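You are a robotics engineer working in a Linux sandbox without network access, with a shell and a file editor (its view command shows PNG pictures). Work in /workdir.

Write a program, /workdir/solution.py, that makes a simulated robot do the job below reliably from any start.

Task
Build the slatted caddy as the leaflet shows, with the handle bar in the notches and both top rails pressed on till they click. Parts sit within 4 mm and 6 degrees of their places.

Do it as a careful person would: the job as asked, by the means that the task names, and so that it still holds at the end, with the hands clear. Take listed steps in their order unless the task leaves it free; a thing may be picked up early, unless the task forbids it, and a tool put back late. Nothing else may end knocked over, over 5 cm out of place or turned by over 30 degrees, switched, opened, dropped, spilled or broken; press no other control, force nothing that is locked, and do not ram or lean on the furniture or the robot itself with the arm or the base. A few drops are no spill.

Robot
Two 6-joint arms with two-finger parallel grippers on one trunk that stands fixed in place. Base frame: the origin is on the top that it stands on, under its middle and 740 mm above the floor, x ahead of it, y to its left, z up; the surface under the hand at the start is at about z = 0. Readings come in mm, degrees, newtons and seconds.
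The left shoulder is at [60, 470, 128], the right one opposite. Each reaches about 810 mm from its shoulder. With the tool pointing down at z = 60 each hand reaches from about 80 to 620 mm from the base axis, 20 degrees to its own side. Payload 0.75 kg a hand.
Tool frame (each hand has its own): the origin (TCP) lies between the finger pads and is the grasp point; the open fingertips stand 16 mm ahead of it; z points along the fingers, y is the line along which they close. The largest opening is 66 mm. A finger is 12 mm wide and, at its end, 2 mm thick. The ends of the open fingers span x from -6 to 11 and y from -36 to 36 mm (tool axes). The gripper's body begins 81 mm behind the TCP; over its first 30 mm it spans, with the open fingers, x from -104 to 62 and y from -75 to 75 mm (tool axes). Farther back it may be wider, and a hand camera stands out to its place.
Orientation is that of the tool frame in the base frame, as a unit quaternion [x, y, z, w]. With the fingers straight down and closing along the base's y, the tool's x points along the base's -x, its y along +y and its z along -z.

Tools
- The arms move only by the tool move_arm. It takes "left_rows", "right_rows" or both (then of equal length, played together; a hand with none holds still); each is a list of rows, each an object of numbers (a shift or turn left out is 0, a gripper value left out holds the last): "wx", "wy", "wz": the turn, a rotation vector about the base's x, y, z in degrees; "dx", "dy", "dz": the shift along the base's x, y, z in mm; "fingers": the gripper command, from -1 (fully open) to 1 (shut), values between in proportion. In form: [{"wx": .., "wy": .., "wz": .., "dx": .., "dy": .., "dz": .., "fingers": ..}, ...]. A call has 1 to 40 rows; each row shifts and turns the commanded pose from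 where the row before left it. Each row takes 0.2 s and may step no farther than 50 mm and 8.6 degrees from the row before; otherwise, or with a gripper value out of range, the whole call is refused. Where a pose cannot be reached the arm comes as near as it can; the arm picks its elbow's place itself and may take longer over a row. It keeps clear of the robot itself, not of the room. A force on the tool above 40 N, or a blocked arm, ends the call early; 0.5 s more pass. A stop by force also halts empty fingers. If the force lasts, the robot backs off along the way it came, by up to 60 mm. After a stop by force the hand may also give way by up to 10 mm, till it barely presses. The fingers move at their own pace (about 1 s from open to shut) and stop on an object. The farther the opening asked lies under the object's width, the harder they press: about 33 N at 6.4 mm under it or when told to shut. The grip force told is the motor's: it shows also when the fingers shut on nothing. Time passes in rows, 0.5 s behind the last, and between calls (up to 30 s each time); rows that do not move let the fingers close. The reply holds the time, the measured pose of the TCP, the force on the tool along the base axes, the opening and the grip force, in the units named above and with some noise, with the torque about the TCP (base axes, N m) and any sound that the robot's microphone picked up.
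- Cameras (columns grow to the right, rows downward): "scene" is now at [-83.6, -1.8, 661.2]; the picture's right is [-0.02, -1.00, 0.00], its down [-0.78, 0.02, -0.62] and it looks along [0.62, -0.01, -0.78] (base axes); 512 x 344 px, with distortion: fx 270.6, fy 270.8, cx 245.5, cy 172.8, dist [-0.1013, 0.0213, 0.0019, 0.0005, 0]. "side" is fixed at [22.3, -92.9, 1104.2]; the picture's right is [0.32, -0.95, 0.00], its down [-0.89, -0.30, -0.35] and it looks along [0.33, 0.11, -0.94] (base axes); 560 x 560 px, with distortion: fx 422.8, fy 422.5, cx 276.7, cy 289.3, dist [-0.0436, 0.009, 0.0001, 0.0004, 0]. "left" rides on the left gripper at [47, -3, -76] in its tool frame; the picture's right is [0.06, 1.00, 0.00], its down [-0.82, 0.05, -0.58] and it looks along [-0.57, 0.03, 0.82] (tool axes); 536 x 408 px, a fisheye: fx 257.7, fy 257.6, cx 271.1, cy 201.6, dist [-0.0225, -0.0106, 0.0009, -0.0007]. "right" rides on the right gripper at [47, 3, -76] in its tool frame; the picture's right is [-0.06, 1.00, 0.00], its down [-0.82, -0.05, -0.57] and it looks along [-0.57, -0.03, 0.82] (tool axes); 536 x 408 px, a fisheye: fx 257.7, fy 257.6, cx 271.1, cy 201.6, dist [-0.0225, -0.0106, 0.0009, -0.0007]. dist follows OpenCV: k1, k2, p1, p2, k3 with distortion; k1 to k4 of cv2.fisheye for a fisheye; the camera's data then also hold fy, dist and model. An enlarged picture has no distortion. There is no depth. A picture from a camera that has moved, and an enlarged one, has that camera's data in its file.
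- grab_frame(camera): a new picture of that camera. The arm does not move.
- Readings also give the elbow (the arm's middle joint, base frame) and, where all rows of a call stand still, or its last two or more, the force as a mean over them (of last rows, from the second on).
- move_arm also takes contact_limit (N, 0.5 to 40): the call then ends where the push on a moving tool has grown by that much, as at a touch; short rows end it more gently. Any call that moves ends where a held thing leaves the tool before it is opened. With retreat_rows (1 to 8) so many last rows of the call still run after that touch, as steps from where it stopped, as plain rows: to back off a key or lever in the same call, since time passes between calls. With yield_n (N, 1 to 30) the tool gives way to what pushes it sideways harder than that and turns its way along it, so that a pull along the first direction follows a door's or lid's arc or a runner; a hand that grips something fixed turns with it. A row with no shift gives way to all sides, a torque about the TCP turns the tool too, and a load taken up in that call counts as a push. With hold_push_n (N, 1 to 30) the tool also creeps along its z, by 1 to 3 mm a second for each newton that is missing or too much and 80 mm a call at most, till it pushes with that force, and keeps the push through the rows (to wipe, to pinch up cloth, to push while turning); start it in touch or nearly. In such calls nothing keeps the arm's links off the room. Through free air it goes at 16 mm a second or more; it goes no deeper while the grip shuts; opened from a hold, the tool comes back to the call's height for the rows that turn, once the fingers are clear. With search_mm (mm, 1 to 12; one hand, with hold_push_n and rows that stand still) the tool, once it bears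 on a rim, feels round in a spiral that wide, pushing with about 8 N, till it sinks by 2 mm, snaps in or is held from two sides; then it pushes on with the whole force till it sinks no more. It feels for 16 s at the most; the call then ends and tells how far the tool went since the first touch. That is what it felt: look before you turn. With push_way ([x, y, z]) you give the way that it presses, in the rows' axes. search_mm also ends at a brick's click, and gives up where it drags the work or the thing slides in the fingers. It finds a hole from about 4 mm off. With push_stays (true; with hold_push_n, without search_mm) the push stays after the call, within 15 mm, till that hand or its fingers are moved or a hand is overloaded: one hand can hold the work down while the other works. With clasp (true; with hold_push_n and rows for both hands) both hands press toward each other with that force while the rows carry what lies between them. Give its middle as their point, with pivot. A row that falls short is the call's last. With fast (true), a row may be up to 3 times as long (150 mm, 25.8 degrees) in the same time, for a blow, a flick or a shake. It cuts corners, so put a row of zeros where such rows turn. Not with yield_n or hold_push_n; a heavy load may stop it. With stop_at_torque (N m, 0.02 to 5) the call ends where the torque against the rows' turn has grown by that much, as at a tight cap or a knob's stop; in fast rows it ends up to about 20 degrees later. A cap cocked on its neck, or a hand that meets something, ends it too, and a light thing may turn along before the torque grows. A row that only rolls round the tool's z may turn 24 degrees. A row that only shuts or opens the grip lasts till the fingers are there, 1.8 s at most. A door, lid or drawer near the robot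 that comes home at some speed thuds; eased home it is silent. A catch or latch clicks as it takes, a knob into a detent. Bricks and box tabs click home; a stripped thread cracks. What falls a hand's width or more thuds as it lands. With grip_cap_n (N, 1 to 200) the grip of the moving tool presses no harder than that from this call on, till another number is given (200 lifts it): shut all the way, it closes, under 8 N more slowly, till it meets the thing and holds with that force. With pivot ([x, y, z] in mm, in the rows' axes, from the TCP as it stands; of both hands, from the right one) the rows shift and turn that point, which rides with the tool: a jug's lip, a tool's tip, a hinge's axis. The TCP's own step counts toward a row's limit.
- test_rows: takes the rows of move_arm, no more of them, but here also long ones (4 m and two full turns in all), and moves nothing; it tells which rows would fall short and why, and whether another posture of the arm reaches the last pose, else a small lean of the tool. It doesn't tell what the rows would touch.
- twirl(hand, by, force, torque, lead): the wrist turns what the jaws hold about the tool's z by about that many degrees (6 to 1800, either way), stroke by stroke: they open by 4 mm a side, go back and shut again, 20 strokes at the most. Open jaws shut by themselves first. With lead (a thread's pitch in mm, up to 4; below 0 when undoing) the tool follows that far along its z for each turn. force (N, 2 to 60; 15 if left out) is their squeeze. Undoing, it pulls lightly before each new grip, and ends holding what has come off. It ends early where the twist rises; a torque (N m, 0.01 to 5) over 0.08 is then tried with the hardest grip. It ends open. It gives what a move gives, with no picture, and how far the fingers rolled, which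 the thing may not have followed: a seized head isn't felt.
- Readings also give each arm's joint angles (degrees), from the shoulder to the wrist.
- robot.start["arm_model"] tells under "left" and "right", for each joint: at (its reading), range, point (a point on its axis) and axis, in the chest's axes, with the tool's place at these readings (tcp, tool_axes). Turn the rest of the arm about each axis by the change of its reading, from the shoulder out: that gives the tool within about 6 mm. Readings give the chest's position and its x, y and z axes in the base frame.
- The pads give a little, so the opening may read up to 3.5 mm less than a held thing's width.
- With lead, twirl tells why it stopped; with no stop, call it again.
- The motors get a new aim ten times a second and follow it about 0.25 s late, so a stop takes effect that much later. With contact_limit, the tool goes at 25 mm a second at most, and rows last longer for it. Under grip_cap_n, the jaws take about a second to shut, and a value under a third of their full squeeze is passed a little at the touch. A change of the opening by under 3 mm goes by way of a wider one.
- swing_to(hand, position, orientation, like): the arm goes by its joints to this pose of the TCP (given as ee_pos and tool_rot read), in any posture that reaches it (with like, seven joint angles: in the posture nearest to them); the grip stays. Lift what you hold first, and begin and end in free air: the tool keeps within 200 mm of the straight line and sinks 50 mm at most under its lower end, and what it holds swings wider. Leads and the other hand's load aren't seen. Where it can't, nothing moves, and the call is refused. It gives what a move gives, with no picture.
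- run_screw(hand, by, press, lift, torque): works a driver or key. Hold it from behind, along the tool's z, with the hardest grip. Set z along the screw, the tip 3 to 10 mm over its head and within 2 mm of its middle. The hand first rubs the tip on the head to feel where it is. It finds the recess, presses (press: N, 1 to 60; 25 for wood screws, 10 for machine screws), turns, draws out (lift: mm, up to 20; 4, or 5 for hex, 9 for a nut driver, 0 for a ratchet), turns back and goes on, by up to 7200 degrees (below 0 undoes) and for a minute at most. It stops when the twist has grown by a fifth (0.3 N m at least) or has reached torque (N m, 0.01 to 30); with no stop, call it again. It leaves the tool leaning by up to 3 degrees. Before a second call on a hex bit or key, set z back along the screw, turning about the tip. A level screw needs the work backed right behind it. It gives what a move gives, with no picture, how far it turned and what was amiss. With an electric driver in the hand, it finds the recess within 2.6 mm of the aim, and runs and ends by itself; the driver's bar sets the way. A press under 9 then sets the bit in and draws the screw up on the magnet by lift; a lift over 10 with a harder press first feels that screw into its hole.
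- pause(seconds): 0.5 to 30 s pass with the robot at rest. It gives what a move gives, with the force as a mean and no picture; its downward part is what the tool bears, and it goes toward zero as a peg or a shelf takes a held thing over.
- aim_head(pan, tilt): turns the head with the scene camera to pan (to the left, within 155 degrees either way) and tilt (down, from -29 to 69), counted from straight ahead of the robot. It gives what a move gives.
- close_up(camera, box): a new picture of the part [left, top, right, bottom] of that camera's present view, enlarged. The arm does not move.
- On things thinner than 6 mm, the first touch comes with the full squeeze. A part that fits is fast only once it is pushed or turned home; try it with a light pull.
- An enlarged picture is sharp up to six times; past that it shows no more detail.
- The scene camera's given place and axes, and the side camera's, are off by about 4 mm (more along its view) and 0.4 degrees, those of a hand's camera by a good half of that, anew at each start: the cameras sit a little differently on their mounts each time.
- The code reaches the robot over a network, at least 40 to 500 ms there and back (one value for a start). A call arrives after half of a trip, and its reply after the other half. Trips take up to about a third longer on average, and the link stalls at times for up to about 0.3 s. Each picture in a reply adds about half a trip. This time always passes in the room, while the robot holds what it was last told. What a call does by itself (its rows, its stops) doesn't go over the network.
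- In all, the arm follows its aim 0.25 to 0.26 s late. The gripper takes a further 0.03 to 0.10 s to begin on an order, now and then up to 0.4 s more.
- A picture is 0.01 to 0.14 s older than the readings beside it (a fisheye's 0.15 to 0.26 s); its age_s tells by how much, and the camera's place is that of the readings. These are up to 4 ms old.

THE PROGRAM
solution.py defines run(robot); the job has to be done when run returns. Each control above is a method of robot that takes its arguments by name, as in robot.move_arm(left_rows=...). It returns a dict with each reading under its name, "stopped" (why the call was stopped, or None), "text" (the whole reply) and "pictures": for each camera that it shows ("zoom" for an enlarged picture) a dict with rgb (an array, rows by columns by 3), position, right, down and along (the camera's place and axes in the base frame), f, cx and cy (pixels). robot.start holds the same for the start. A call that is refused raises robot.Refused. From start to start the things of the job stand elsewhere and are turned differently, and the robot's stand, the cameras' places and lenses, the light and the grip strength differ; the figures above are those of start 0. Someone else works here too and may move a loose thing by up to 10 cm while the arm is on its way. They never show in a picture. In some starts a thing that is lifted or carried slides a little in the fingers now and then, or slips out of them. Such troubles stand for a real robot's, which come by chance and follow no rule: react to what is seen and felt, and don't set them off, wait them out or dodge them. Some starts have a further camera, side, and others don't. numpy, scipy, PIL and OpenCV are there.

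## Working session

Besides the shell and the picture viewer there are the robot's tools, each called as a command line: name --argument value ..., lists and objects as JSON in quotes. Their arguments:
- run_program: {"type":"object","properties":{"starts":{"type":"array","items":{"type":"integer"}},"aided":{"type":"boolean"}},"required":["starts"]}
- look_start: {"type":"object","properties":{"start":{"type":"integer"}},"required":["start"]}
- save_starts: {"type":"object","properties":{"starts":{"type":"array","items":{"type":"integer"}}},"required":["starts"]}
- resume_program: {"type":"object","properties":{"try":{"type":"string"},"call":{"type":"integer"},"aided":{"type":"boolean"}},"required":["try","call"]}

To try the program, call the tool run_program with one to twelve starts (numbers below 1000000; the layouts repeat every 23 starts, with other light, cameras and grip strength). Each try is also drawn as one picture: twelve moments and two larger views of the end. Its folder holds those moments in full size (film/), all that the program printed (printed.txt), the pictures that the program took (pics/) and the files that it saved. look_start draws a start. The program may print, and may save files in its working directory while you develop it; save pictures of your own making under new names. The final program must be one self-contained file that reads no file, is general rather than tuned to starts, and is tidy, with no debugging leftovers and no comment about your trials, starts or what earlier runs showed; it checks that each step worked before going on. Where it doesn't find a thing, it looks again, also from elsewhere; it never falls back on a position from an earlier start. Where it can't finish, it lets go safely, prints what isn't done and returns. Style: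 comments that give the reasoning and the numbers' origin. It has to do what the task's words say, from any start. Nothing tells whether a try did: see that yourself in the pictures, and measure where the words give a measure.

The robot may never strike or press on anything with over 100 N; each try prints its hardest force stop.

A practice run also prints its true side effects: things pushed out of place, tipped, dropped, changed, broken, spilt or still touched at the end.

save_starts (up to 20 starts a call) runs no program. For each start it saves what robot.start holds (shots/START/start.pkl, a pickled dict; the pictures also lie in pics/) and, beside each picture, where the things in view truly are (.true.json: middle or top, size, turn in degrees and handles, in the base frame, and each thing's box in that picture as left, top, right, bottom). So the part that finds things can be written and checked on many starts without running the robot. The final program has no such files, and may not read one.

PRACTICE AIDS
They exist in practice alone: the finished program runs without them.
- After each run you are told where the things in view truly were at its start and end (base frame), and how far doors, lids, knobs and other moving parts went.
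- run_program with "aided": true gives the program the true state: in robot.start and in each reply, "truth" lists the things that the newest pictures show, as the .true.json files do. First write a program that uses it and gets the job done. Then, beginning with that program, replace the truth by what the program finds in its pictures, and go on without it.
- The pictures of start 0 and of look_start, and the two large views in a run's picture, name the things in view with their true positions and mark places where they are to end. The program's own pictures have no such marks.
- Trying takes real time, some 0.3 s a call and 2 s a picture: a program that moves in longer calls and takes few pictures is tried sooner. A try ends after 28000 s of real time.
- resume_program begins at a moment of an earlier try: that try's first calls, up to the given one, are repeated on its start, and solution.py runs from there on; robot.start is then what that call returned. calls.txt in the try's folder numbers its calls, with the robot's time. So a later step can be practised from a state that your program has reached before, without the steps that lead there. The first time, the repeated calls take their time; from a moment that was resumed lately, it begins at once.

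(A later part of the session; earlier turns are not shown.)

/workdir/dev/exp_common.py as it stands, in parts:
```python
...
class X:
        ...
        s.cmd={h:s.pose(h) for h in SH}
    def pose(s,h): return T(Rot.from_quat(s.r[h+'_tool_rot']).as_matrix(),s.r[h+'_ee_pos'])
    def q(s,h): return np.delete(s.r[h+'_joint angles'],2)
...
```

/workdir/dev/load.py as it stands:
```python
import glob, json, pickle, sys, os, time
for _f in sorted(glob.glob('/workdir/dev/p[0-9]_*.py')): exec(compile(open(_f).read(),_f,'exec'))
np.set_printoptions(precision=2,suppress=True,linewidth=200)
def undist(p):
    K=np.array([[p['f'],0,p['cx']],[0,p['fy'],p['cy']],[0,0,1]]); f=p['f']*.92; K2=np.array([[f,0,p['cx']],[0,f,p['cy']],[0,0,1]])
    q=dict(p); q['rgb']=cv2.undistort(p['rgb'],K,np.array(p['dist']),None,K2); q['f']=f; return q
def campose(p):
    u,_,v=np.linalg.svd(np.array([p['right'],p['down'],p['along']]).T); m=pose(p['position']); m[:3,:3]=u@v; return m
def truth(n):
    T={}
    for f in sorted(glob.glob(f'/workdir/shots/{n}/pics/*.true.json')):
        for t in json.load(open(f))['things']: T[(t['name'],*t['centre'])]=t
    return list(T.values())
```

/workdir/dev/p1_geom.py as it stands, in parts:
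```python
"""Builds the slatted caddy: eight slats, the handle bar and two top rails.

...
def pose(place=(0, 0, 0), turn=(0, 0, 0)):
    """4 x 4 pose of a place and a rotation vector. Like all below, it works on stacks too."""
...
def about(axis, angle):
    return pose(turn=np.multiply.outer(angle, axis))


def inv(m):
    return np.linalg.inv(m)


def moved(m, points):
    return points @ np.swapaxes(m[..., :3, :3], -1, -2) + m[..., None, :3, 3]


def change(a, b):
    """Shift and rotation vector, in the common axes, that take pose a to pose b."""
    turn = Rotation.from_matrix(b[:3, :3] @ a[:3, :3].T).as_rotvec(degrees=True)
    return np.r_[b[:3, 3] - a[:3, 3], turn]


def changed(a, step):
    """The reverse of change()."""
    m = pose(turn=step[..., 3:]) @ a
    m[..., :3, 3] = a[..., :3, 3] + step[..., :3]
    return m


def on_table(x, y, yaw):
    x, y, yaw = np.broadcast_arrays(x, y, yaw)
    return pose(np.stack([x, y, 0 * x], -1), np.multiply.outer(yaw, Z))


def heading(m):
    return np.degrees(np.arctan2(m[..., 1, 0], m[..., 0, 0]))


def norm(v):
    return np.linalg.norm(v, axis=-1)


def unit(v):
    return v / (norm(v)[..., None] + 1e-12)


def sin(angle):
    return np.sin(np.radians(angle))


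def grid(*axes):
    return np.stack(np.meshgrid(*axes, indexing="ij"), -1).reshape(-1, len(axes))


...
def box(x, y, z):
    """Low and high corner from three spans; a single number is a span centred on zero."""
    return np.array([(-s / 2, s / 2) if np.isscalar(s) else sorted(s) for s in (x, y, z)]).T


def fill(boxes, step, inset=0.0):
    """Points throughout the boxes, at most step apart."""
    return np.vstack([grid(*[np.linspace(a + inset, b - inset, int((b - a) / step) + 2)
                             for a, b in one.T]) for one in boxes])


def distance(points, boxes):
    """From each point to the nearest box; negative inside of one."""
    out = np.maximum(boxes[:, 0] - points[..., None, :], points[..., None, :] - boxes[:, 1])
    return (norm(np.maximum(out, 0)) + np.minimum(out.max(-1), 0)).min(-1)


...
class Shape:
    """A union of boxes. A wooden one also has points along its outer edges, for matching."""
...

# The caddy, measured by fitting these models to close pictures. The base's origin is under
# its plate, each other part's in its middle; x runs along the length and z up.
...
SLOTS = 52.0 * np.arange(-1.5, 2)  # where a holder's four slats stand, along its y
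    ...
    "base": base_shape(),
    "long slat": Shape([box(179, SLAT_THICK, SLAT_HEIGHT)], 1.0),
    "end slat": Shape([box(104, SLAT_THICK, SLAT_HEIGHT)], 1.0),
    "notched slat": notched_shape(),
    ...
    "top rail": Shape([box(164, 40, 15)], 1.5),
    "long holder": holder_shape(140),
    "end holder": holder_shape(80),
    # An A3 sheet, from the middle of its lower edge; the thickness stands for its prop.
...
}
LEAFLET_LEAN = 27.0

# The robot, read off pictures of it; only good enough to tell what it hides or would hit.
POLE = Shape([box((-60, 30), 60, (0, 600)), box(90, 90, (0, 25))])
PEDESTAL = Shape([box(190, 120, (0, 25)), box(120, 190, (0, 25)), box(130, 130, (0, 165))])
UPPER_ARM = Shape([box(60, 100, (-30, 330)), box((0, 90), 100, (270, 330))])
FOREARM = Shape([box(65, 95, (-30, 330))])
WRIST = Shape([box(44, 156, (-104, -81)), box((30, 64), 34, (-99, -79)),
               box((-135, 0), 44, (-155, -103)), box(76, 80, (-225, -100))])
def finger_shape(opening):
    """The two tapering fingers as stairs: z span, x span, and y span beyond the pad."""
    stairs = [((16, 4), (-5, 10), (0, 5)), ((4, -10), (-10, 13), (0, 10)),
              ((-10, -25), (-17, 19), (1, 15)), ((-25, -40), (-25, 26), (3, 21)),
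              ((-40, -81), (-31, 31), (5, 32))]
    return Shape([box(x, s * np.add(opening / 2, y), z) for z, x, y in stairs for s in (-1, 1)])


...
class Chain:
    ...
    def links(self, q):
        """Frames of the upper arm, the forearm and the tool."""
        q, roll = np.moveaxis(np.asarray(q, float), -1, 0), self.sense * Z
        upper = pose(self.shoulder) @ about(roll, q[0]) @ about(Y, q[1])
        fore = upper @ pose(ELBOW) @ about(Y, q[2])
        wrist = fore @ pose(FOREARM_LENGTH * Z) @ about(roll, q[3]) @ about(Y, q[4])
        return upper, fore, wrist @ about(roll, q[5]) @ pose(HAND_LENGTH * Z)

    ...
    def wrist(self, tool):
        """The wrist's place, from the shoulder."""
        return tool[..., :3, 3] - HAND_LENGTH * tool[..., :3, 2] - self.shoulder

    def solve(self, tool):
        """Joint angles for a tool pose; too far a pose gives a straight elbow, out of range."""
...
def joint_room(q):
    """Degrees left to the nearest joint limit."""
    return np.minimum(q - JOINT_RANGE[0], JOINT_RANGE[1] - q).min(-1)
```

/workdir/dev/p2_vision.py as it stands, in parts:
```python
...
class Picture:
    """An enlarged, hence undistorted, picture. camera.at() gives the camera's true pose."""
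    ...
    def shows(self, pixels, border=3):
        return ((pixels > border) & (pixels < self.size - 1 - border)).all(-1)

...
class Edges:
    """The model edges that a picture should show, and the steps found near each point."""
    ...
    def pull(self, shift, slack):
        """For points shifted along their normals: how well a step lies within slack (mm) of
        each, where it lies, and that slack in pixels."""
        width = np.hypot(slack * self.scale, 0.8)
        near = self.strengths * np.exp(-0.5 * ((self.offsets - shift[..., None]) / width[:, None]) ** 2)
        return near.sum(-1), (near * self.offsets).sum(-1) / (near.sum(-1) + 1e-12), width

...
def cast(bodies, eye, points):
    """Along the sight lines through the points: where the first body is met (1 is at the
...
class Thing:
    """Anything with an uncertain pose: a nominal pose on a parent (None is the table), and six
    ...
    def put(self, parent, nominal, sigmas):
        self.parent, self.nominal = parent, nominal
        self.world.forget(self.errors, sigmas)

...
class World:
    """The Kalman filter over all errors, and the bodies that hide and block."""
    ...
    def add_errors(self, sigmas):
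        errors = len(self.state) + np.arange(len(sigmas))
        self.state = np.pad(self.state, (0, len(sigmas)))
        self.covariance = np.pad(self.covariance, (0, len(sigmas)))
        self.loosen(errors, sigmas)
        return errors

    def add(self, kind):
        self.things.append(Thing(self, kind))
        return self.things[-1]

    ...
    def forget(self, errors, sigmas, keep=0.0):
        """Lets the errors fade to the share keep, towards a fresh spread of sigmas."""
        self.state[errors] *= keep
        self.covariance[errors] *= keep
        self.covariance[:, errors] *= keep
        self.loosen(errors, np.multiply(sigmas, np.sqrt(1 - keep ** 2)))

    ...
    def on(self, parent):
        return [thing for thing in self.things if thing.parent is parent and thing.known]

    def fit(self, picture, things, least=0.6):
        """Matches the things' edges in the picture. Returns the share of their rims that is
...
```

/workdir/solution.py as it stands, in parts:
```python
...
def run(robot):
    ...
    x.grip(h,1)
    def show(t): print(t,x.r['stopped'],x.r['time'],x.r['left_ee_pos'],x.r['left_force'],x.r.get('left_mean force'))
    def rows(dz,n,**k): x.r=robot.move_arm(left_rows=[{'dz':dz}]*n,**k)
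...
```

```bash
cd /workdir && cat >> dev/p2_vision.py <<'E'

    def group(self, thing):
        """The wooden things that move as one with this thing."""
        return [one for one in (thing, *self.on(thing)) if one.shape.wooden]

    def tint(self, picture):
        """Per pixel, how much warmer than the table it is; NaN where a known body shows."""
        camera = picture.camera.at()
        eye, shape = camera[:3, 3], -(-picture.size[::-1] // 2)
        pixels = 2 * grid(*map(np.arange, shape))[:, ::-1] + 0.5
        ahead = moved(camera, np.c_[(pixels - picture.centre) / picture.f, np.ones(len(pixels))])
        known = np.isfinite(cast(self.bodies(), eye, ahead)[0])
        floor = eye + (ahead - eye) * eye[2] / np.maximum(eye[2] - ahead[:, 2:], 1e-6)
        table = ~known & (distance(floor, TABLE[None]) < 1)
        warmth = picture.warmth[::2, ::2].ravel()
        tint = picture.warmth - (np.percentile(warmth[table], 35) if table.any() else 0)
        known = cv2.dilate(known.reshape(shape).astype(np.uint8), np.ones((3, 3)))
        tint[cv2.resize(known, picture.size, interpolation=cv2.INTER_NEAREST) > 0] = np.nan
        return tint

    def guesses(self, picture, evidence, inner, outer, spots, yaws):
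        """Poses on the table, best first, that put the inner points on evidence (-1..1) and
        the outer ones off it."""
        view, evidence = inv(picture.camera.at()), np.nan_to_num(evidence)

        def mean(frames, points):
            seen = moved(view @ frames, points).astype(np.float32)
            pixels = picture.pixels(seen).astype(np.float32)
            return cv2.remap(evidence, pixels, None, cv2.INTER_LINEAR).mean(1)

        middle = (inner - inner.mean(0))[::4] * (0.3, 0.3, 1) + inner.mean(0)
        spots = spots[np.argsort(-mean(on_table(*spots.T, 0), middle))[:800]]
        frames = on_table(*spots.T[..., None], yaws)
        scores = np.concatenate([mean(row, inner) - 0.5 * mean(row, outer) for row in frames])
        frames = frames.reshape(-1, 4, 4)
        while scores.max() > 0.3:  # of 1.5 for a thing in full view
            best = frames[scores.argmax()]
            yield best
            scores[(norm(frames[:, :2, 3] - best[:2, 3]) < 25)
                   & (np.abs(sin(heading(frames) - heading(best))) < 0.25)] = 0

    def guess_wood(self, picture, points, rest):
        """Likely poses of a lost thing with these inner points, lying turned by rest."""
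        points = moved(rest, points)
        low, high = points.min(0) - 14, points.max(0) + 14
        ring = fill([box((low[0], high[0]), (low[1], high[1]), (5, 5))], 12)
        ring = ring[((ring == low) | (ring == high)).any(1)]
        # Grey is about 0.25 warmer than the table, the palest wood 0.35.
        evidence = np.clip((self.tint(picture) - 0.28) / 0.08, -1, 1)
        spots = grid(*[np.arange(*span, 9) for span in TABLE.T[:2]])
        for frame in self.guesses(picture, evidence, points, ring, spots, np.arange(0, 180, 6)):
            yield frame @ rest

    def guess_leaflet(self, picture):
        """The leaflet is only an obstacle. Its lower part, which stands out against the table,
        places it well enough. It faces the robot, and wood before it says nothing."""
        tint, rest = self.tint(picture), about(Y, LEAFLET_LEAN)
        evidence = np.where(tint > 0.45, 0, np.clip((tint - 0.14) / 0.07, -1, 1))
        inner = moved(rest, grid([0], np.linspace(-204, 204, 13), [6, 16, 50, 85, 120]))
        outer = np.r_[moved(rest, grid([0], [-232, -218, 218, 232], [6, 30, 60, 90])),
                      grid([-20, -8], np.linspace(-204, 204, 13), [0])]
        spots = grid(np.arange(350, 650, 10), np.arange(-300, 300, 12))
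        for frame in self.guesses(picture, evidence, inner, outer, spots, np.arange(-24, 25, 3)):
            yield frame @ rest
E
python - <<'E'
s=open('/workdir/dev/p1_geom.py').read()
s=s.replace('''LEAFLET_LEAN = 27.0
''','''LEAFLET_LEAN = 27.0
TABLE = box((-20, 730), (-660, 520), (-1, 0))  # the part of it on which things may lie
''')
open('/workdir/dev/p1_geom.py','w').write(s)
E
cat > dev/p3_arm.py <<'E'


# ----------------------------------------------------------------------------------- moving

class Trouble(Exception):
    """A step did not work out; the builder looks round and tries again."""


def camera_pose(data):
    axes = Rotation.from_matrix(np.array([data["right"], data["down"], data["along"]]).T)
    return pose(data["position"], axes.as_rotvec(degrees=True))


def raised(m, height):
    return pose(height * Z) @ m


def levers(q):
    """Gravity's lever on each joint, in link lengths."""
    upper, fore = sin(q[..., 1] + 11), sin(q[..., 1] + q[..., 2])
    none = np.zeros_like(fore)
    return np.stack([none, upper + fore, fore, none, sin(q[..., [1, 2, 4]].sum(-1)), none], -1)


# Measured by comparing commands with readings: a joint stops short of its aim by its friction
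# (taken a little small, so that corrections don't overshoot) and sags by so much per lever.
FRICTION = np.array([0.23, 0.6, 0.5, 0.16, 0.13, 0.25])
SAG = np.array([0, 0.65, 0.7, 0, 0, 0])
UNMODELLED = np.array([0.8, 0.8, 0.8, 0.2, 0.2, 0.2])  # what joint offsets don't explain
PARK = np.array([-25.0, -25, 105, 0, 100, 0])  # high and turned outwards: it hides no part


class Arm(Chain):
    """One arm: where it truly is, and moves that make up for its soft, sticky joints.

    q is the joints' reading and goal the reading that is wanted. The command is ahead of the
    goal by the sag, by lead (friction, the way each joint last went) and by a learnt trim.
    """

    def __init__(self, robot, world, side):
        super().__init__(side)
        self.robot, self.world, self.side = robot, world, side
        # The task tells of 2 to 6 degrees at the hand; pictures put nearly all at the wrist.
        self.offsets = world.add_errors([0.5, 0.5, 0.5, 2.5, 2.5, 2.5])
        self.give = world.add_errors([0, 0.4, 0.4, 0, 0.5, 0])
        self.rest = world.add_errors(UNMODELLED)
        self.q = None
        self.read(robot.start)
        self.camera = Thing(world, "camera")
        mount = inv(self.tool(self.q)) @ camera_pose(robot.start["pictures"][side])
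        self.camera.put(self, mount, [2, 2, 2, 0.25, 0.25, 0.25])
        self.command = self.tool(self.q)
        self.goal, self.lead, self.trim = self.q, np.zeros(6), np.zeros(6)
        self.known = True
        world.arms.append(self)

    def read(self, reply):
        self.reply, self.opening = reply, reply[self.side + "_opening"]
        self.force = np.array(reply.get(self.side + "_mean force", reply[self.side + "_force"]))
        turn = Rotation.from_quat(reply[self.side + "_tool_rot"]).as_rotvec(degrees=True)
        self.note(pose(reply[self.side + "_ee_pos"], turn))

    def note(self, reading):
        """Takes a new reading of the tool. The unmodelled error changes over some 15 cm."""
        if self.q is not None:
            step = change(self.tool(self.q), reading)
            self.world.forget(self.rest, UNMODELLED, np.exp(-norm(step[:3]) / 150 - norm(step[3:]) / 60))
        self.q = self.solve(reading)

    def misread(self, q, state):
        return state[..., self.offsets] + state[..., self.give] * (levers(q) - levers(PARK))

    def at(self, state=None):
        """The tool's true pose."""
        state = self.world.state if state is None else state
        return changed(self.tool(self.q + self.misread(self.q, state)), state[..., self.rest])

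    def joints(self, tool):
        """The reading at which the tool truly has this pose."""
        q = self.solve(changed(tool, -self.world.state[self.rest]))
        return q - self.misread(q, self.world.state)

    def bodies(self, state=None):
        upper, fore, _ = self.links(self.q)
        tool, foot = self.at(state), pose(self.shoulder * (1, 1, 0))
        return [(None, foot, PEDESTAL), (self, upper, UPPER_ARM), (self, fore, FOREARM),
                (self, tool, WRIST), (self, tool, finger_shape(self.opening))]

    @property
    def load(self):
        return next(iter(self.world.on(self)), None)

    def clearance(self, q, opening, skip=()):
        """For each reading q, the room that would be left round the arm and its load."""
        _, fore, tool = self.links(q + self.misread(q, self.world.state))
        parts = [(tool, fill(finger_shape(opening).boxes, 14), 0), (tool, fill(WRIST.boxes, 25), 5),
                 (fore, fill(FOREARM.boxes, 45), 10)]
        if self.load:
            parts.append((tool @ self.load.local(), fill(self.load.shape.boxes, 14), 0))
        points = np.concatenate([moved(frame, cloud) for frame, cloud, _ in parts], -2)
        margin = np.concatenate([np.full(len(cloud), extra) for _, cloud, extra in parts])
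        room = np.minimum(points[..., 2] + 3, 40)  # fingertips may come close to the table
        for owner, frame, shape in self.world.bodies():
            if owner is None or owner not in (self, self.load, *skip):
                local = moved(inv(frame), points)
                near = distance(local, shape.hull[None]) < room
                room[near] = np.minimum(room[near], distance(local[near], shape.boxes))
        return (room - margin).min(-1)

    def rows(self, poses):
        """Rows from the present command through the poses, within a row's limits."""
        rows, last = [], self.command
        for one in poses:
            step, last = change(last, one), one
            count = 1 + int(max(norm(step[:3]) / 49, norm(step[3:]) / 8.4))
            rows += count * [dict(zip(("dx", "dy", "dz", "wx", "wy", "wz"), (step / count).tolist()))]
        return rows

    def send(self, rows, **options):
        self.read(self.robot.move_arm(**{self.side + "_rows": rows}, **options))
        return self.reply["stopped"]

    def follow(self, path, pressing=False, **options):
        """Moves the goal through the path of readings. Returns why it was stopped, or None."""
        aims = []
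        for q in path:
            step, self.goal = q - self.goal, q
            self.lead = np.where(np.abs(step) > 0.015, FRICTION * np.sign(step), self.lead)
            aims.append(q + self.lead + self.trim - SAG * levers(q))
        poses = self.tool(aims)
        rows = self.rows(poses) + 2 * [{"dz": 0.0}]  # two still rows let the wrist settle
        passed, self.command = np.r_[self.command[None], poses], poses[-1]
        for first in range(0, len(rows), 40):
            stopped = self.send(rows[first:first + 40], **options)
            if stopped:
                self.resume(passed, stopped)
                return stopped
        if not pressing:
            self.trim, self.goal = self.trim + self.goal - self.q, self.q
        return None

    def resume(self, passed, stopped):
        """After a stop the command is the measured pose, or the nearest one on the rows' line."""
        self.command = self.tool(self.q)
        if "row's line" in stopped:
            line = np.array([changed(a, share * change(a, b)) for a, b in zip(passed, passed[1:])
                             for share in np.linspace(0, 1, 12)])
            self.command = line[norm(line[:, :3, 3] - self.command[:3, 3]).argmin()]
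        self.goal = self.q
        self.lead = self.solve(self.command) - self.q - self.trim + SAG * levers(self.q)

    def swing(self, q):
        """A move with an absolute command, which clears any error in keeping count of the rows."""
        self.command = self.tool(q - SAG * levers(q))
        self.read(self.robot.swing_to(
            hand=self.side, position=self.command[:3, 3].tolist(), like=np.insert(q, 2, 0).tolist(),
            orientation=Rotation.from_matrix(self.command[:3, :3]).as_quat().tolist()))
        self.goal, self.lead, self.trim = self.q, q - self.q, np.zeros(6)

    def line(self, tool, pace):
        """Readings along the straight way from the goal to a true pose, pace mm a row."""
        start, end = self.tool(self.goal), self.tool(self.joints(tool))
        step = change(start, end)
        count = int(max(norm(step[:3]), 4 * norm(step[3:])) / pace) + 1
        path = self.solve(changed(start, np.outer(np.arange(1, count + 1) / count, step)))
        if joint_room(path).min() < 0:
            raise Trouble(f"the {self.side} arm can't reach so far")
        return path

    def go(self, tool, pace=12, **options):
        """A straight move through free air."""
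        stopped = self.follow(self.line(tool, pace), **options)
        if stopped or np.abs(self.trim).max() > 3:
            raise Trouble(f"the {self.side} arm was held up ({stopped})")

    def travel(self, q, skip=()):
        """A long move in joint space, bent upwards or inwards as far as obstacles ask for."""
        def path(bend, shares):
            return self.goal + np.outer(shares, q - self.goal) + np.outer(sin(180 * shares), bend)

        bends = np.array([[0, -up, up - out, 0, out, 0] for up, out in [
            (0, 0), (4, 4), (8, 10), (20, 8), (16, 20), (35, 10), (45, 25)]])
        best, most = None, -np.inf
        for bend in bends:
            ways = path(bend, np.linspace(0, 1, 25))
            room = self.clearance(ways, self.opening, skip)
            # Where the ends themselves are tight, the way need be no freer near them.
            wanted = np.minimum(22, np.minimum(room[0] + np.arange(25) * 3,
                                               room[-1] + np.arange(25)[::-1] * 3) - 2)
            spare = min((room - wanted).min(), joint_room(ways).min(), 0)
            if spare > most:
                best, most = bend, spare
            if spare == 0:
                break
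        tools = self.tool(path(best, np.linspace(0, 1, 25)))
        steps = np.array([change(a, b) for a, b in zip(tools, tools[1:])])
        count = 3 + int(max(norm(steps[:, :3]).sum() / 24, norm(steps[:, 3:]).sum() / 4.5))
        eased = (1 - np.cos(np.pi * np.arange(1, count + 1) / count)) / 2
        stopped = self.follow(path(best, eased))
        if stopped or np.abs(self.trim).max() > 3:
            raise Trouble(f"the {self.side} arm was held up ({stopped})")

    def settle(self, tool, point=(0, 0, 0), within=0.5):
        """Brings a point of the tool frame to where this tool pose has it, within so many mm
        sideways. The big joints stick and jump by a millimetre or two, so the wrist does the
        last bit; that tilts the tool by under a degree."""
        def miss(q):
            return change(self.tool(q) @ pose(point), self.tool(self.joints(tool)) @ pose(point))

        for _ in range(3):
            off = miss(self.q)
            if abs(off[2]) < 1.3 and norm(off[:2]) < 2 + within and norm(off[3:5]) < 0.8:
                break
            step = self.joints(tool) - self.q
            self.follow([self.q + np.where(np.abs(step) > 0.1, step, 0)])
        level = [0, 1, 5]
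        for _ in range(4):
            off = miss(self.q)
            if norm(off[:2]) < within and abs(off[5]) < within / 2.5:
                break
            slopes = np.array([off - miss(self.q + one) for one in np.eye(6)[3:]]).T
            step = np.r_[0, 0, 0, np.linalg.solve(slopes[level], off[level])].clip(-1.5, 1.5)
            self.follow([self.q + np.where(np.abs(step) > 0.04, step, 0)])

    def fingers(self, opening):
        self.send([{"fingers": float(np.clip(1 - opening / 33, -1, 1))}])

    def refuses(self, path):
        """Whether the robot's own check (reach, and keeping clear of itself) fails on the path."""
        last, rows = self.command, []
        for one in self.tool(path):
            step, last = change(last, one), one
            rows.append(dict(zip(("dx", "dy", "dz", "wx", "wy", "wz"), step.tolist())))
        return "short" in self.robot.test_rows(**{self.side + "_rows": rows})["text"]
E
cat > /tmp/a.py <<'E'
exec(open('/workdir/dev/load.py').read())
class R: pass
def inner(world,thing):
    g=world.group(thing); P=np.vstack([moved(t.local() if t is not thing else pose(), np.r_[t.shape.points-2.5*sum(t.shape.faces),fill(t.shape.boxes[:1],20,4)]) for t in g])
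    return P[np.random.default_rng(0).permutation(len(P))[:160]]
for n in map(int,sys.argv[1:]):
    r=R(); r.start=pickle.load(open(f'shots/{n}/start.pkl','rb')); W=World(); arms=[Arm(r,W,s) for s in('left','right')]
    p=undist(r.start['pictures']['scene']); cam=Thing(W,'camera'); cam.put(None,campose(p),[4,4,4,.4,.4,.4]); P=Picture(p,cam); T=truth(n); out=[]; t0=time.time()
    def err(m,name,dy=0,sh=0):
        c=[(np.array(t['centre'][:2]),t['yaw']+dy) for t in T if t['name']==name]
        if not c: return 'notruth'
        m=m@pose((0,0,0)); pos=m[:2,3]+sh*unit(m[:2,0]); k=np.argmin([norm(a-pos) for a,_ in c]); return '%.0f/%.0f'%(norm(c[k][0]-pos),(heading(m)-c[k][1]+90)%180-90)
    L=W.add('leaflet'); g=next(W.guess_leaflet(P),None)
    if g is not None: L.put(None,g,np.zeros(6)); out.append('L '+err(g,'leaflet',90,96))
    for kind,name,dy in (('base','caddy base',0),('long holder','slat holder',0),('end holder','slat holder',0),('handle bar','handle bar',0),('top rail','top rail',90),('top rail','top rail',90)):
        t=W.add(kind); t.put(None,pose(),np.zeros(6))
        if 'holder' in kind:
            for y in SLOTS: W.add('long slat' if 'long' in kind else 'end slat').put(t,pose((0,y,30.5)),[1.5,.5,.3,1,.2,.3])
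        pts=inner(W,t); grp=W.group(t); t.nominal=None; rest=pose((0,0,-t.shape.hull[0,2])); s=''
        for k,g in zip(range(4),W.guess_wood(P,pts,rest)):
            t.put(None,g,[7,7,.3,.2,.2,3]); sup=W.fit(P,grp,.55); s+='%s>%.2f '%(err(g,name,dy),sup)
            if sup>=.55: s+='='+err(t.at(),name,dy); break
            t.nominal=None
        out.append(kind[:1]+' '+s)
    print(n,' | '.join(out),'%.1fs'%(time.time()-t0))
    if len(sys.argv)<4:
        im=cv2.resize(p['rgb'][...,::-1].copy(),None,fx=2.5,fy=2.5,interpolation=cv2.INTER_CUBIC); V=inv(cam.at())
        for o,f,s in W.bodies():
            for b in s.boxes:
                c=grid(*b.T); Xc=moved(V@f,c)
                if Xc[:,2].min()<30: continue
                uv=((P.pixels(Xc)+.5)*2.5).astype(int)
                for i,j in product(range(8),repeat=2):
                    if i<j and bin(i^j).count('1')==1: cv2.line(im,tuple(uv[i]),tuple(uv[j]),(0,255,0),1)
        cv2.imwrite('/tmp/o.png',im)
E
python /tmp/a.py 2
```

```text
2 b 503/-35>0.16 323/-29>0.16 531/-23>0.30  | l  | e  | h 827/73>0.91 =829/74 | t 12/-1>0.98 =12/0 | t 688/5>0.59 =689/4 3.2s
```

View /tmp/o.png

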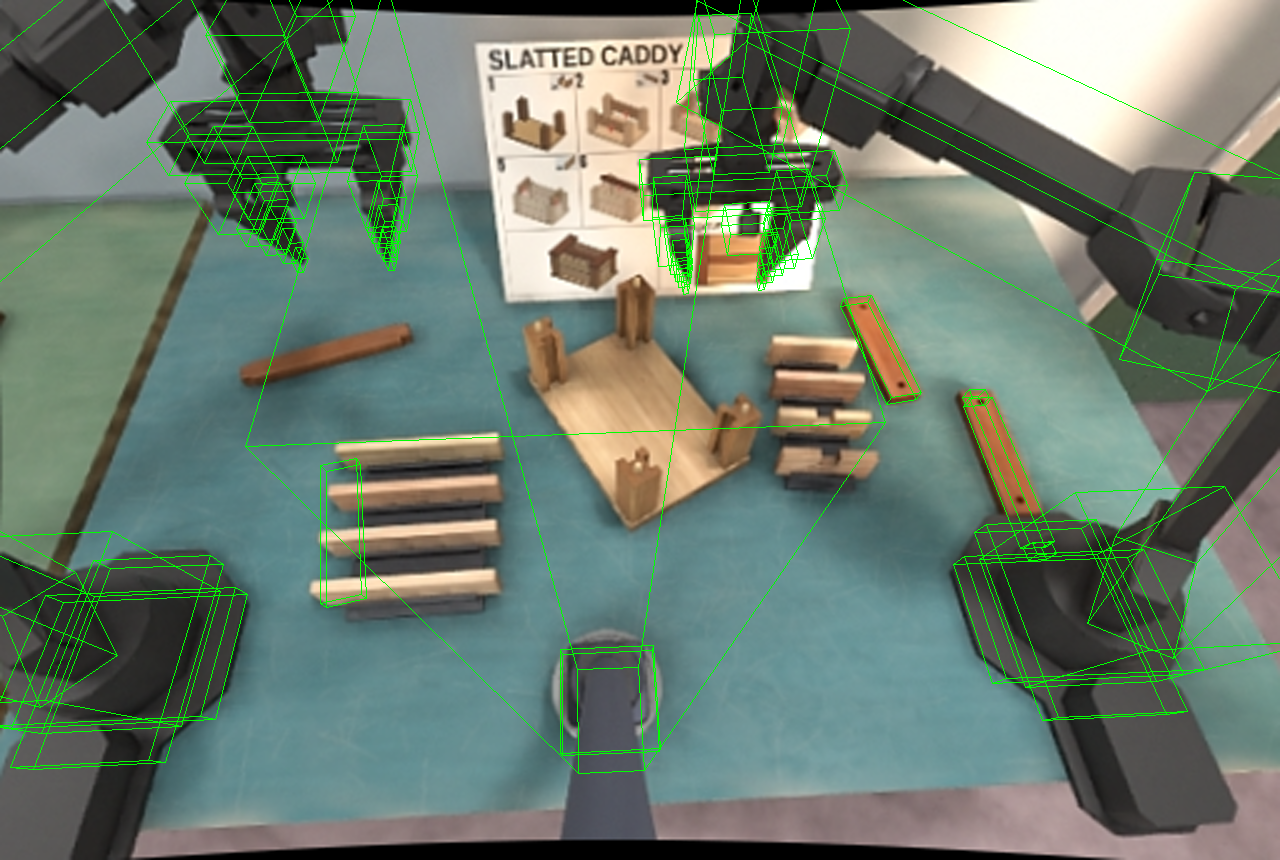

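```bash
cd /workdir && python - <<'E'
s=open('/workdir/dev/p1_geom.py').read()
a=s.index('POLE = '); b=s.index('WRIST = ')
s=s[:a]+'''POLE = Shape([box(90, 90, (0, 25)), box((-45, 28), 60, (0, 110)), box((-75, 5), 55, (110, 230))])
PEDESTAL = Shape([box(190, 110, (0, 20)), box(110, 190, (0, 20)), box(150, 150, (0, 20)),
                  box(110, 110, (0, 80)), box(70, 100, (0, 155))])
UPPER_ARM = Shape([box(40, 60, (0, 320)), box((-20, 85), 100, (275, 325))])
FOREARM = Shape([box(45, 50, (0, 320)), box(50, 80, (200, 320))])
'''+s[b:]
open('/workdir/dev/p1_geom.py','w').write(s)
E
(python /tmp/a.py $(seq 0 19) > /tmp/o1.txt &  python /tmp/a.py $(seq 20 39) > /tmp/o2.txt; wait); cat /tmp/o1.txt /tmp/o2.txt
```

```text
0 L notruth | b 10/2>0.97 =6/-0 | l 4/-1>1.00 =5/-0 | e 6/0>0.96 =6/-0 | h 6/4>0.98 =6/1 | t 10/2>1.00 =8/0 | t 10/1>1.00 =8/0 5.5s
1 L 4/-1 | b 10/-1>1.00 =8/0 | l 13/-2>1.00 =8/-0 | e 10/0>0.96 =9/-0 | h 10/-3>1.00 =10/0 | t 11/-1>1.00 =9/0 | t 4/-2>1.00 =7/0 4.6s
2 L 30/-16 | b 6/1>0.97 =3/0 | l 6/-1>1.00 =4/1 | e 4/0>0.94 =3/0 | h 10/1>0.99 =5/0 | t 9/1>0.96 =6/1 | t 12/-1>1.00 =9/0 4.7s
3 L 4/-1 | b 10/-1>0.98 =4/-0 | l 3/-3>1.00 =4/-1 | e 5/1>0.96 =4/-1 | h 9/-3>1.00 =7/-1 | t 8/-1>1.00 =6/-1 | t 7/-2>1.00 =4/-0 7.9s
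4 L 16/1 | b 15/1>0.98 =8/-0 | l 6/2>1.00 =7/0 | e 11/3>0.94 =8/1 | h 9/2>0.97 =7/1 | t 11/-2>1.00 =10/0 | t 10/1>1.00 =11/-0 7.8s
5 L 9/0 | b 1/-1>0.99 =4/-0 | l 2/-1>1.00 =2/0 | e 5/1>0.96 =3/0 | h 7/1>1.00 =3/-1 | t 5/0>1.00 =5/1 | t 9/-1>1.00 =7/-0 8.2s
6 L 6/0 | b 7/-2>0.98 =6/0 | l 9/0>1.00 =7/0 | e 10/3>0.93 =7/0 | h 850/17>0.45 839/17>0.43 738/47>0.54 753/47>0.52  | t 4/-1>1.00 =6/0 | t 7/2>1.00 =6/0 7.9s
7 L 5/1 | b 1/-1>0.92 =2/0 | l 4/0>1.00 =1/0 | e 6/0>0.95 =3/0 | h 3/-1>1.00 =1/-0 | t 3/1>1.00 =3/-1 | t 4/-2>1.00 =3/-0 5.4s
8 L 2/1 | b 11/0>0.98 =5/0 | l 5/-3>1.00 =4/-0 | e 2/-2>0.99 =4/-0 | h 2/2>0.98 =4/-0 | t 6/2>1.00 =7/-0 | t 10/2>1.00 =9/-1 7.2s
9 L 15/-1 | b 8/1>0.99 =4/-0 | l 2/-1>1.00 =4/-0 | e 8/-2>0.97 =6/-0 | h 4/0>0.99 =4/0 | t 9/-1>1.00 =6/-1 | t 7/-1>1.00 =8/0 7.3s
10 L 7/0 | b 9/2>0.98 =8/-0 | l 11/-2>1.00 =9/0 | e 14/0>0.93 =11/0 | h 17/-1>0.96 =12/-0 | t 10/-2>1.00 =12/-0 | t 12/1>1.00 =13/1 8.4s
11 L 9/0 | b 9/0>0.99 =6/0 | l 1/-3>1.00 =5/-0 | e 0/1>0.96 =3/0 | h 10/-3>0.99 =6/0 | t 5/0>1.00 =5/-1 | t 7/1>1.00 =5/-0 6.0s
12 L 13/1 | b 18/0>0.99 =7/0 | l 9/-1>1.00 =7/-0 | e 6/0>0.96 =8/-0 | h 910/-45>0.63 =901/-45 | t 10/0>1.00 =10/-0 | t 22/1>0.99 =13/0 5.9s
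13 L 6/1 | b 10/1>0.97 =4/1 | l 2/0>1.00 =5/0 | e 2/4>0.98 =4/0 | h 6/1>1.00 =7/-0 | t 389/-26>0.41 4/-2>0.93 =4/1 | t 389/-26>0.42 404/-56>0.08 367/-26>0.39 383/-56>0.08  7.5s
14 L 6/1 | b 8/-3>0.98 =4/0 | l 6/-2>1.00 =5/-0 | e 1/1>0.95 =3/0 | h 9/2>0.89 =6/-1 | t 6/-1>0.98 =6/0 | t 8/1>1.00 =6/1 7.2s
15 L 2/0 | b 3/0>0.98 =2/0 | l 5/-1>1.00 =1/-0 | e 2/0>0.96 =1/0 | h 7/1>1.00 =2/-0 | t 4/1>1.00 =3/-1 | t 7/3>0.91 =4/0 6.1s
16 L 7/0 | b 10/3>0.98 =8/1 | l 12/-2>1.00 =9/-0 | e 13/2>0.98 =12/1 | h 13/4>0.98 =13/1 | t 13/2>1.00 =15/1 | t 17/5>1.00 =16/2 6.3s
17 L 5/-2 | b 14/0>0.93 =6/0 | l 3/-3>1.00 =6/-1 | e 6/0>0.96 =4/-0 | h 8/-4>0.98 =9/-1 | t 6/1>1.00 =6/-0 | t 21/1>1.00 =7/-0 4.7s
18 L 3/-2 | b 8/0>0.98 =1/0 | l 11/-4>1.00 =4/0 | e 3/1>0.93 =3/-0 | h 11/0>0.96 =6/-0 | t 6/1>1.00 =4/-0 | t 6/2>1.00 =5/-1 5.2s
19 L 4/0 | b 7/3>0.98 =4/0 | l 5/-1>1.00 =4/-1 | e 9/-2>0.97 =4/-0 | h 10/2>1.00 =8/0 | t 9/-3>1.00 =6/-1 | t 4/2>1.00 =6/-0 8.4s
20 L 3/0 | b 8/1>0.99 =2/1 | l 9/1>1.00 =4/0 | e 3/2>1.00 =5/1 | h 8/-1>0.99 =6/-0 | t 12/-1>1.00 =9/0 | t 12/0>1.00 =8/1 5.1s
21 L 4/0 | b 3/1>0.98 =4/0 | l 5/-3>1.00 =1/-1 | e 11/-2>0.96 =6/-1 | h 4/-3>0.99 =1/-1 | t 4/0>1.00 =6/0 | t 5/-4>1.00 =5/-1 6.8s
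22 L 7/1 | b 4/-3>0.98 =2/-1 | l 5/-2>1.00 =3/-1 | e 2/0>0.97 =1/-1 | h 7/-4>0.98 =5/-1 | t 2/0>0.98 =2/-1 | t 3/2>1.00 =1/0 6.3s
23 L 33/-8 | b 10/-4>0.98 =7/-0 | l 10/-1>1.00 =10/-0 | e 7/0>0.96 =8/0 | h 746/88>0.59 =750/84 | t 7/2>1.00 =6/0 | t 352/80>0.10 321/-82>0.06 275/-29>0.46 387/-16>0.13  9.5s
24 L 8/-1 | b 4/-1>1.00 =7/0 | l 12/-2>1.00 =9/-0 | e 11/0>0.96 =8/-0 | h 5/-3>0.99 =8/-0 | t 10/-1>1.00 =7/0 | t 5/-2>1.00 =8/0 7.3s
25 L 8/-1 | b 5/1>0.97 =4/-0 | l 4/-1>1.00 =3/0 | e 7/0>0.93 =5/0 | h 3/1>0.98 =2/-0 | t 7/-1>1.00 =5/-0 | t 10/1>1.00 =8/0 8.7s
26 L 12/-1 | b 7/-1>0.96 =4/0 | l 10/-3>1.00 =6/-0 | e 7/1>0.96 =6/-0 | h 4/-3>1.00 =5/-1 | t 7/-2>1.00 =7/-0 | t 1/-1>1.00 =5/-0 6.7s
27 L 5/1 | b 8/1>0.99 =2/-0 | l 6/2>1.00 =2/-0 | e 3/-3>0.96 =3/0 | h 3/2>1.00 =1/-0 | t 2/-2>1.00 =2/0 | t 5/1>1.00 =2/-1 7.0s
28 L 10/0 | b 10/-1>0.99 =6/-0 | l 8/-1>1.00 =8/0 | e 9/1>0.96 =7/1 | h 11/1>1.00 =10/-0 | t 4/0>1.00 =6/0 | t 4/-1>1.00 =3/0 6.5s
29 L 4/0 | b 8/-2>0.99 =4/-1 | l 9/0>1.00 =7/-0 | e 5/3>0.93 =4/0 | h 13/-1>0.97 =10/-0 | t 10/-1>1.00 =7/-0 | t 5/2>1.00 =7/-1 6.7s
30 L 16/1 | b 9/-1>0.92 =5/0 | l 4/0>1.00 =4/-0 | e 6/0>0.96 =6/0 | h 3/-1>1.00 =2/-1 | t 9/1>1.00 =6/-1 | t 5/-2>1.00 =6/-0 7.0s
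31 L 8/-2 | b 11/0>0.99 =5/0 | l 11/-3>1.00 =6/-0 | e 7/-2>0.98 =7/-0 | h 8/2>0.99 =8/-0 | t 7/2>1.00 =8/-0 | t 12/-4>1.00 =9/-1 7.3s
32 L 9/-1 | b 13/1>0.99 =5/-0 | l 7/-1>1.00 =4/0 | e 5/-2>0.97 =4/-0 | h 9/0>0.99 =6/0 | t 7/-1>1.00 =7/1 | t 12/-1>1.00 =8/-1 6.4s
33 L 7/0 | b 1/2>0.98 =3/-0 | l 6/-2>0.91 =2/0 | e 5/0>0.89 =2/-0 | h 9/-1>0.96 =3/-0 | t 8/1>1.00 =2/0 | t 2/-2>1.00 =2/-0 8.1s
34 L 9/0 | b 0/0>0.99 =5/0 | l 8/-3>1.00 =5/-0 | e 9/1>0.96 =6/0 | h 7/-3>1.00 =4/0 | t 4/0>1.00 =5/-0 | t 4/1>1.00 =4/-0 7.3s
35 L 4/1 | b 2/0>0.98 =2/0 | l 4/-1>1.00 =2/-0 | e 5/0>0.97 =1/0 | h 913/-45>0.61 =905/-45 | t 6/0>1.00 =5/-0 | t 771/6>0.55 =771/8 5.4s
36 L 5/1 | b 9/1>0.98 =8/0 | l 10/0>1.00 =10/0 | e 10/-2>0.97 =9/-0 | h 14/1>1.00 =12/-1 | t 13/-2>0.90 =12/-1 | t 16/-1>1.00 =14/0 6.2s
37 L 6/1 | b 6/-3>0.98 =7/0 | l 8/-2>1.00 =7/-0 | e 8/1>0.94 =7/1 | h 6/-4>0.91 =6/-1 | t 4/-1>1.00 =4/1 | t 4/1>1.00 =4/0 4.8s
38 L 7/-3 | b 11/0>0.98 =9/-0 | l 6/-1>1.00 =8/-0 | e 8/0>0.97 =8/0 | h 8/1>1.00 =10/-0 | t 4/1>1.00 =8/-0 | t 256/21>0.33 230/-57>0.38 7/3>1.00 =9/0 9.3s
39 L 5/3 | b 15/3>0.97 =7/0 | l 3/-2>1.00 =6/-0 | e 6/2>0.98 =7/1 | h 8/4>0.99 =8/1 | t 16/2>1.00 =12/1 | t 11/5>1.00 =13/2 3.5s
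```

```bash
cd /workdir && cat >> dev/load.py <<'E'
def overlay(W,P,things,rgb,sc=1.5):
    E=Edges(W,P,things,W.state,np.zeros((len(W.state),1)),0); im=cv2.resize(rgb[...,::-1].copy(),None,fx=sc,fy=sc,interpolation=cv2.INTER_CUBIC)
    if len(E.pixels):
        m=E.pull(np.zeros(len(E.pixels)),.5)[0]
        for u,f,r,k in zip(E.pixels,E.free,E.rim,m):
            c=(0,0,255) if k<.2 and r else (0,255,0) if f else (255,255,0) if r else (255,0,255)
            u=((u+.5)*sc).astype(int); im[u[1]-1:u[1]+1,u[0]-1:u[0]+1]=c
    return im
def mont(ims,cols,out='/tmp/o.png'):
    H=max(i.shape[0] for i in ims); Wd=max(i.shape[1] for i in ims)
    ims=[cv2.copyMakeBorder(i,0,H-i.shape[0],0,Wd-i.shape[1],cv2.BORDER_CONSTANT) for i in ims]
    while len(ims)%cols: ims.append(np.zeros_like(ims[0]))
    cv2.imwrite(out,np.vstack([np.hstack(ims[r*cols:(r+1)*cols]) for r in range(len(ims)//cols)]))
E
cat > /tmp/b.py <<'E'
exec(open('/workdir/dev/load.py').read())
class R: pass
views=[]; ims=[]
for run in ('005','006'):
    r=R(); r.start=pickle.load(open(f'shots/0/start.pkl','rb')); W=World(); arms={s:Arm(r,W,s) for s in('left','right')}
    B=W.add('base'); B.put(None,on_table(249,59,142),[.5,.5,.1,.05,.05,.3])
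    for e in pickle.load(open(f'runs/{run}_start0/log.pkl','rb')):
        if e[0]!='pic' or e[1] not in arms or 'model' in e[3]: continue
        a=arms[e[1]]; p=e[3]
        for b in arms.values(): b.read(e[4])
        a.note(campose(p)@inv(a.camera.nominal)); P=Picture(p,a.camera); before=a.at(); t0=time.time()
        s=W.fit(P,[B]); print(run,e[1],int(p['f']),a.at()[:3,3].round(),'%.2f'%s,change(before,a.at()),'%.1fs'%(time.time()-t0))
        views.append((p,inv(a.camera.at())@B.at(),s)); ims.append(overlay(W,P,[B],p['rgb'],1.2))
    for a in arms.values(): print(W.state[a.offsets],W.state[a.give],W.state[a.camera.errors])
pickle.dump(views,open('/tmp/views.pkl','wb')); mont([ims[i] for i in (0,3,7,9,12,len(ims)-2)],3)
E
python /tmp/b.py
```

```text
005 left 760 [250. 173. 196.] 1.00 [ 0.24  2.92 -1.81  0.89  0.18 -1.95] 0.1s
005 left 634 [229. 135. 171.] 1.00 [ 0.27 -1.12 -0.18 -0.17 -0.07 -0.05] 0.0s
005 left 727 [200. 115. 169.] 1.00 [ 0.37 -0.46 -0.23 -0.07  0.03 -0.01] 0.0s
005 left 197 [272. 103. 252.] 0.99 [ 0.66  0.6  -0.01 -0.09  0.09 -0.08] 0.2s
005 left 315 [280. 359. 199.] 1.00 [ 0.03 -0.11  0.14 -0.04 -0.02  0.03] 0.0s
005 left 750 [253. 406. 121.] 0.00 [0. 0. 0. 0. 0. 0.] 0.0s
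005 left 955 [229. 255. 118.] 0.00 [0. 0. 0. 0. 0. 0.] 0.0s
[-0.15  0.23  0.04 -0.21  0.31 -2.17] [ 0.   0.1  0.  -0.   0.  -0. ] [ 0.    1.62  0.48 -0.12  0.01  0.  ]
[ 0. -0. -0.  0.  0.  0.] [-0.  0.  0. -0. -0. -0.] [-0.  0.  0. -0. -0. -0.]
006 left 255 [240. 107. 194.] 0.99 [ 1.9   2.77 -2.5   0.7   0.04 -1.9 ] 0.3s
006 left 255 [242. 104. 255.] 0.98 [ 0.18  0.13  0.16 -0.09 -0.03 -0.03] 0.2s
006 left 255 [241. 104. 158.] 0.97 [-0.06 -0.38  0.63  0.03 -0.06  0.03] 0.2s
006 left 255 [268. 135. 187.] 0.99 [-1.21 -0.59 -0.12  0.04 -0.01  0.02] 0.1s
006 left 255 [281. 117. 195.] 0.97 [ 0.05 -0.68 -0.08 -0.2   0.08 -0.07] 0.2s
006 left 255 [213.  76. 194.] 0.99 [ 0.31 -0.04  0.12  0.04  0.08  0.  ] 0.2s
006 left 255 [203.  37. 173.] 0.98 [-0.21  0.03 -0.42  0.15 -0.04 -0.11] 0.1s
006 left 255 [231. 132. 194.] 0.98 [ 0.16  0.17 -0.21  0.13  0.    0.01] 0.2s
006 left 255 [290.  53. 194.] 1.00 [ 0.59 -0.27 -0.42 -0.01 -0.06  0.05] 0.2s
006 left 255 [202.  -7. 156.] 0.97 [-0.51 -0.15  0.19  0.11  0.12 -0.01] 0.1s
006 left 255 [241. 103. 190.] 0.98 [ 0.42 -0.11 -0.   -0.11 -0.1   0.08] 0.2s
006 left 255 [243. 105. 190.] 0.98 [-0.26  0.35 -0.12  0.03  0.06 -0.03] 0.2s
006 left 255 [238. 107. 192.] 0.99 [ 0.01  0.21 -0.13  0.01  0.02  0.02] 0.2s
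006 left 255 [241. 108. 193.] 0.99 [-0.08  0.06 -0.09 -0.01 -0.01 -0.01] 0.2s
006 left 255 [241. 102. 189.] 0.98 [-0.08 -0.21  0.16 -0.03 -0.   -0.  ] 0.2s
006 left 255 [241. 102. 192.] 0.98 [-0.    0.09  0.05  0.01 -0.   -0.  ] 0.2s
006 left 255 [239. 106. 185.] 0.99 [ 0.09 -0.07 -0.32 -0.01 -0.02 -0.  ] 0.2s
006 left 255 [239. 105. 187.] 0.99 [ 0.12 -0.14  0.01 -0.03 -0.02  0.05] 0.2s
006 left 255 [239. 105. 188.] 0.99 [-0.24  0.32  0.14  0.02  0.03 -0.04] 0.2s
006 left 255 [240. 102. 190.] 0.98 [-0.05 -0.12  0.16  0.07 -0.05 -0.  ] 0.2s
006 left 255 [241. 108. 194.] 0.99 [-0.01 -0.13 -0.07 -0.06  0.04 -0.  ] 0.2s
006 left 255 [242. 104. 191.] 0.98 [-0.16 -0.07  0.08 -0.03  0.08 -0.05] 0.2s
006 left 255 [240. 107. 194.] 0.99 [ 0.29  0.6  -0.08  0.09 -0.07  0.06] 0.2s
006 right 255 [233.  -3. 196.] 0.98 [-7.5   9.84 -0.51  2.59  0.51  1.87] 0.2s
006 right 255 [232.  -9. 256.] 0.98 [ 0.07  0.25 -0.07  0.13 -0.   -0.01] 0.2s
006 right 255 [235.   8. 162.] 0.99 [ 0.18 -0.11  0.84 -0.02 -0.17  0.01] 0.1s
006 right 255 [262.   8. 197.] 0.99 [ 0.79 -1.8   0.   -0.24 -0.14 -0.05] 0.2s
006 right 255 [196.  10. 187.] 0.97 [ 0.01 -0.52 -0.06  0.12 -0.01  0.26] 0.2s
006 right 255 [234. -31. 194.] 0.95 [ 0.69 -0.23  0.91  0.16 -0.2  -0.06] 0.2s
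006 right 255 [213.  37. 164.] 0.98 [ 0.12  0.01 -0.82  0.15 -0.05 -0.04] 0.1s
006 right 255 [232.   1. 187.] 0.99 [-0.03  0.86  0.5   0.09 -0.03 -0.09] 0.1s
006 right 255 [235.   0. 190.] 0.98 [-0.25 -0.16 -0.02 -0.02  0.03  0.08] 0.2s
006 right 255 [231.  -2. 192.] 0.98 [-0.22 -0.48 -0.17 -0.06  0.05 -0.07] 0.2s
006 right 255 [232.   2. 187.] 0.99 [ 0.14  0.22  0.33  0.03 -0.03  0.03] 0.2s
006 right 255 [234.  -4. 197.] 0.98 [-0.08 -0.2  -0.31 -0.02  0.01 -0.02] 0.2s
006 right 255 [234.  -1. 197.] 0.99 [-0.03 -0.01  0.28  0.    0.02 -0.01] 0.2s
006 right 255 [234.  -2. 194.] 0.98 [ 0.12  0.12 -0.39  0.02 -0.03 -0.01] 0.2s
006 right 255 [234.  -1. 197.] 0.98 [-0.27  0.44 -0.02  0.1   0.03  0.04] 0.2s
006 right 255 [234.  -2. 197.] 0.98 [ 0.16 -0.4   0.12 -0.05 -0.03 -0.06] 0.2s
006 right 255 [235.  -2. 196.] 0.98 [-0.12 -0.29 -0.11 -0.03  0.01  0.01] 0.2s
006 right 255 [233.   2. 187.] 0.99 [-0.13  0.16  0.49  0.01  0.01  0.  ] 0.2s
006 right 255 [235.   1. 188.] 0.98 [-0.32  0.07 -0.09 -0.01  0.08  0.03] 0.2s
006 right 255 [232.  -2. 194.] 0.98 [ 0.88 -0.35 -0.26 -0.05 -0.22 -0.19] 0.2s
[-0.17  0.1   0.24 -0.18  0.25 -1.99] [ 0.    0.03  0.03  0.    0.22 -0.  ] [-0.44  1.88  0.86 -0.13  0.   -0.  ]
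[ 0.5  -0.55  0.55  1.23 -2.32 -1.29] [-0.    0.17 -0.04 -0.   -0.02 -0.  ] [ 1.85  2.08  2.45 -0.15 -0.12 -0.04]
```

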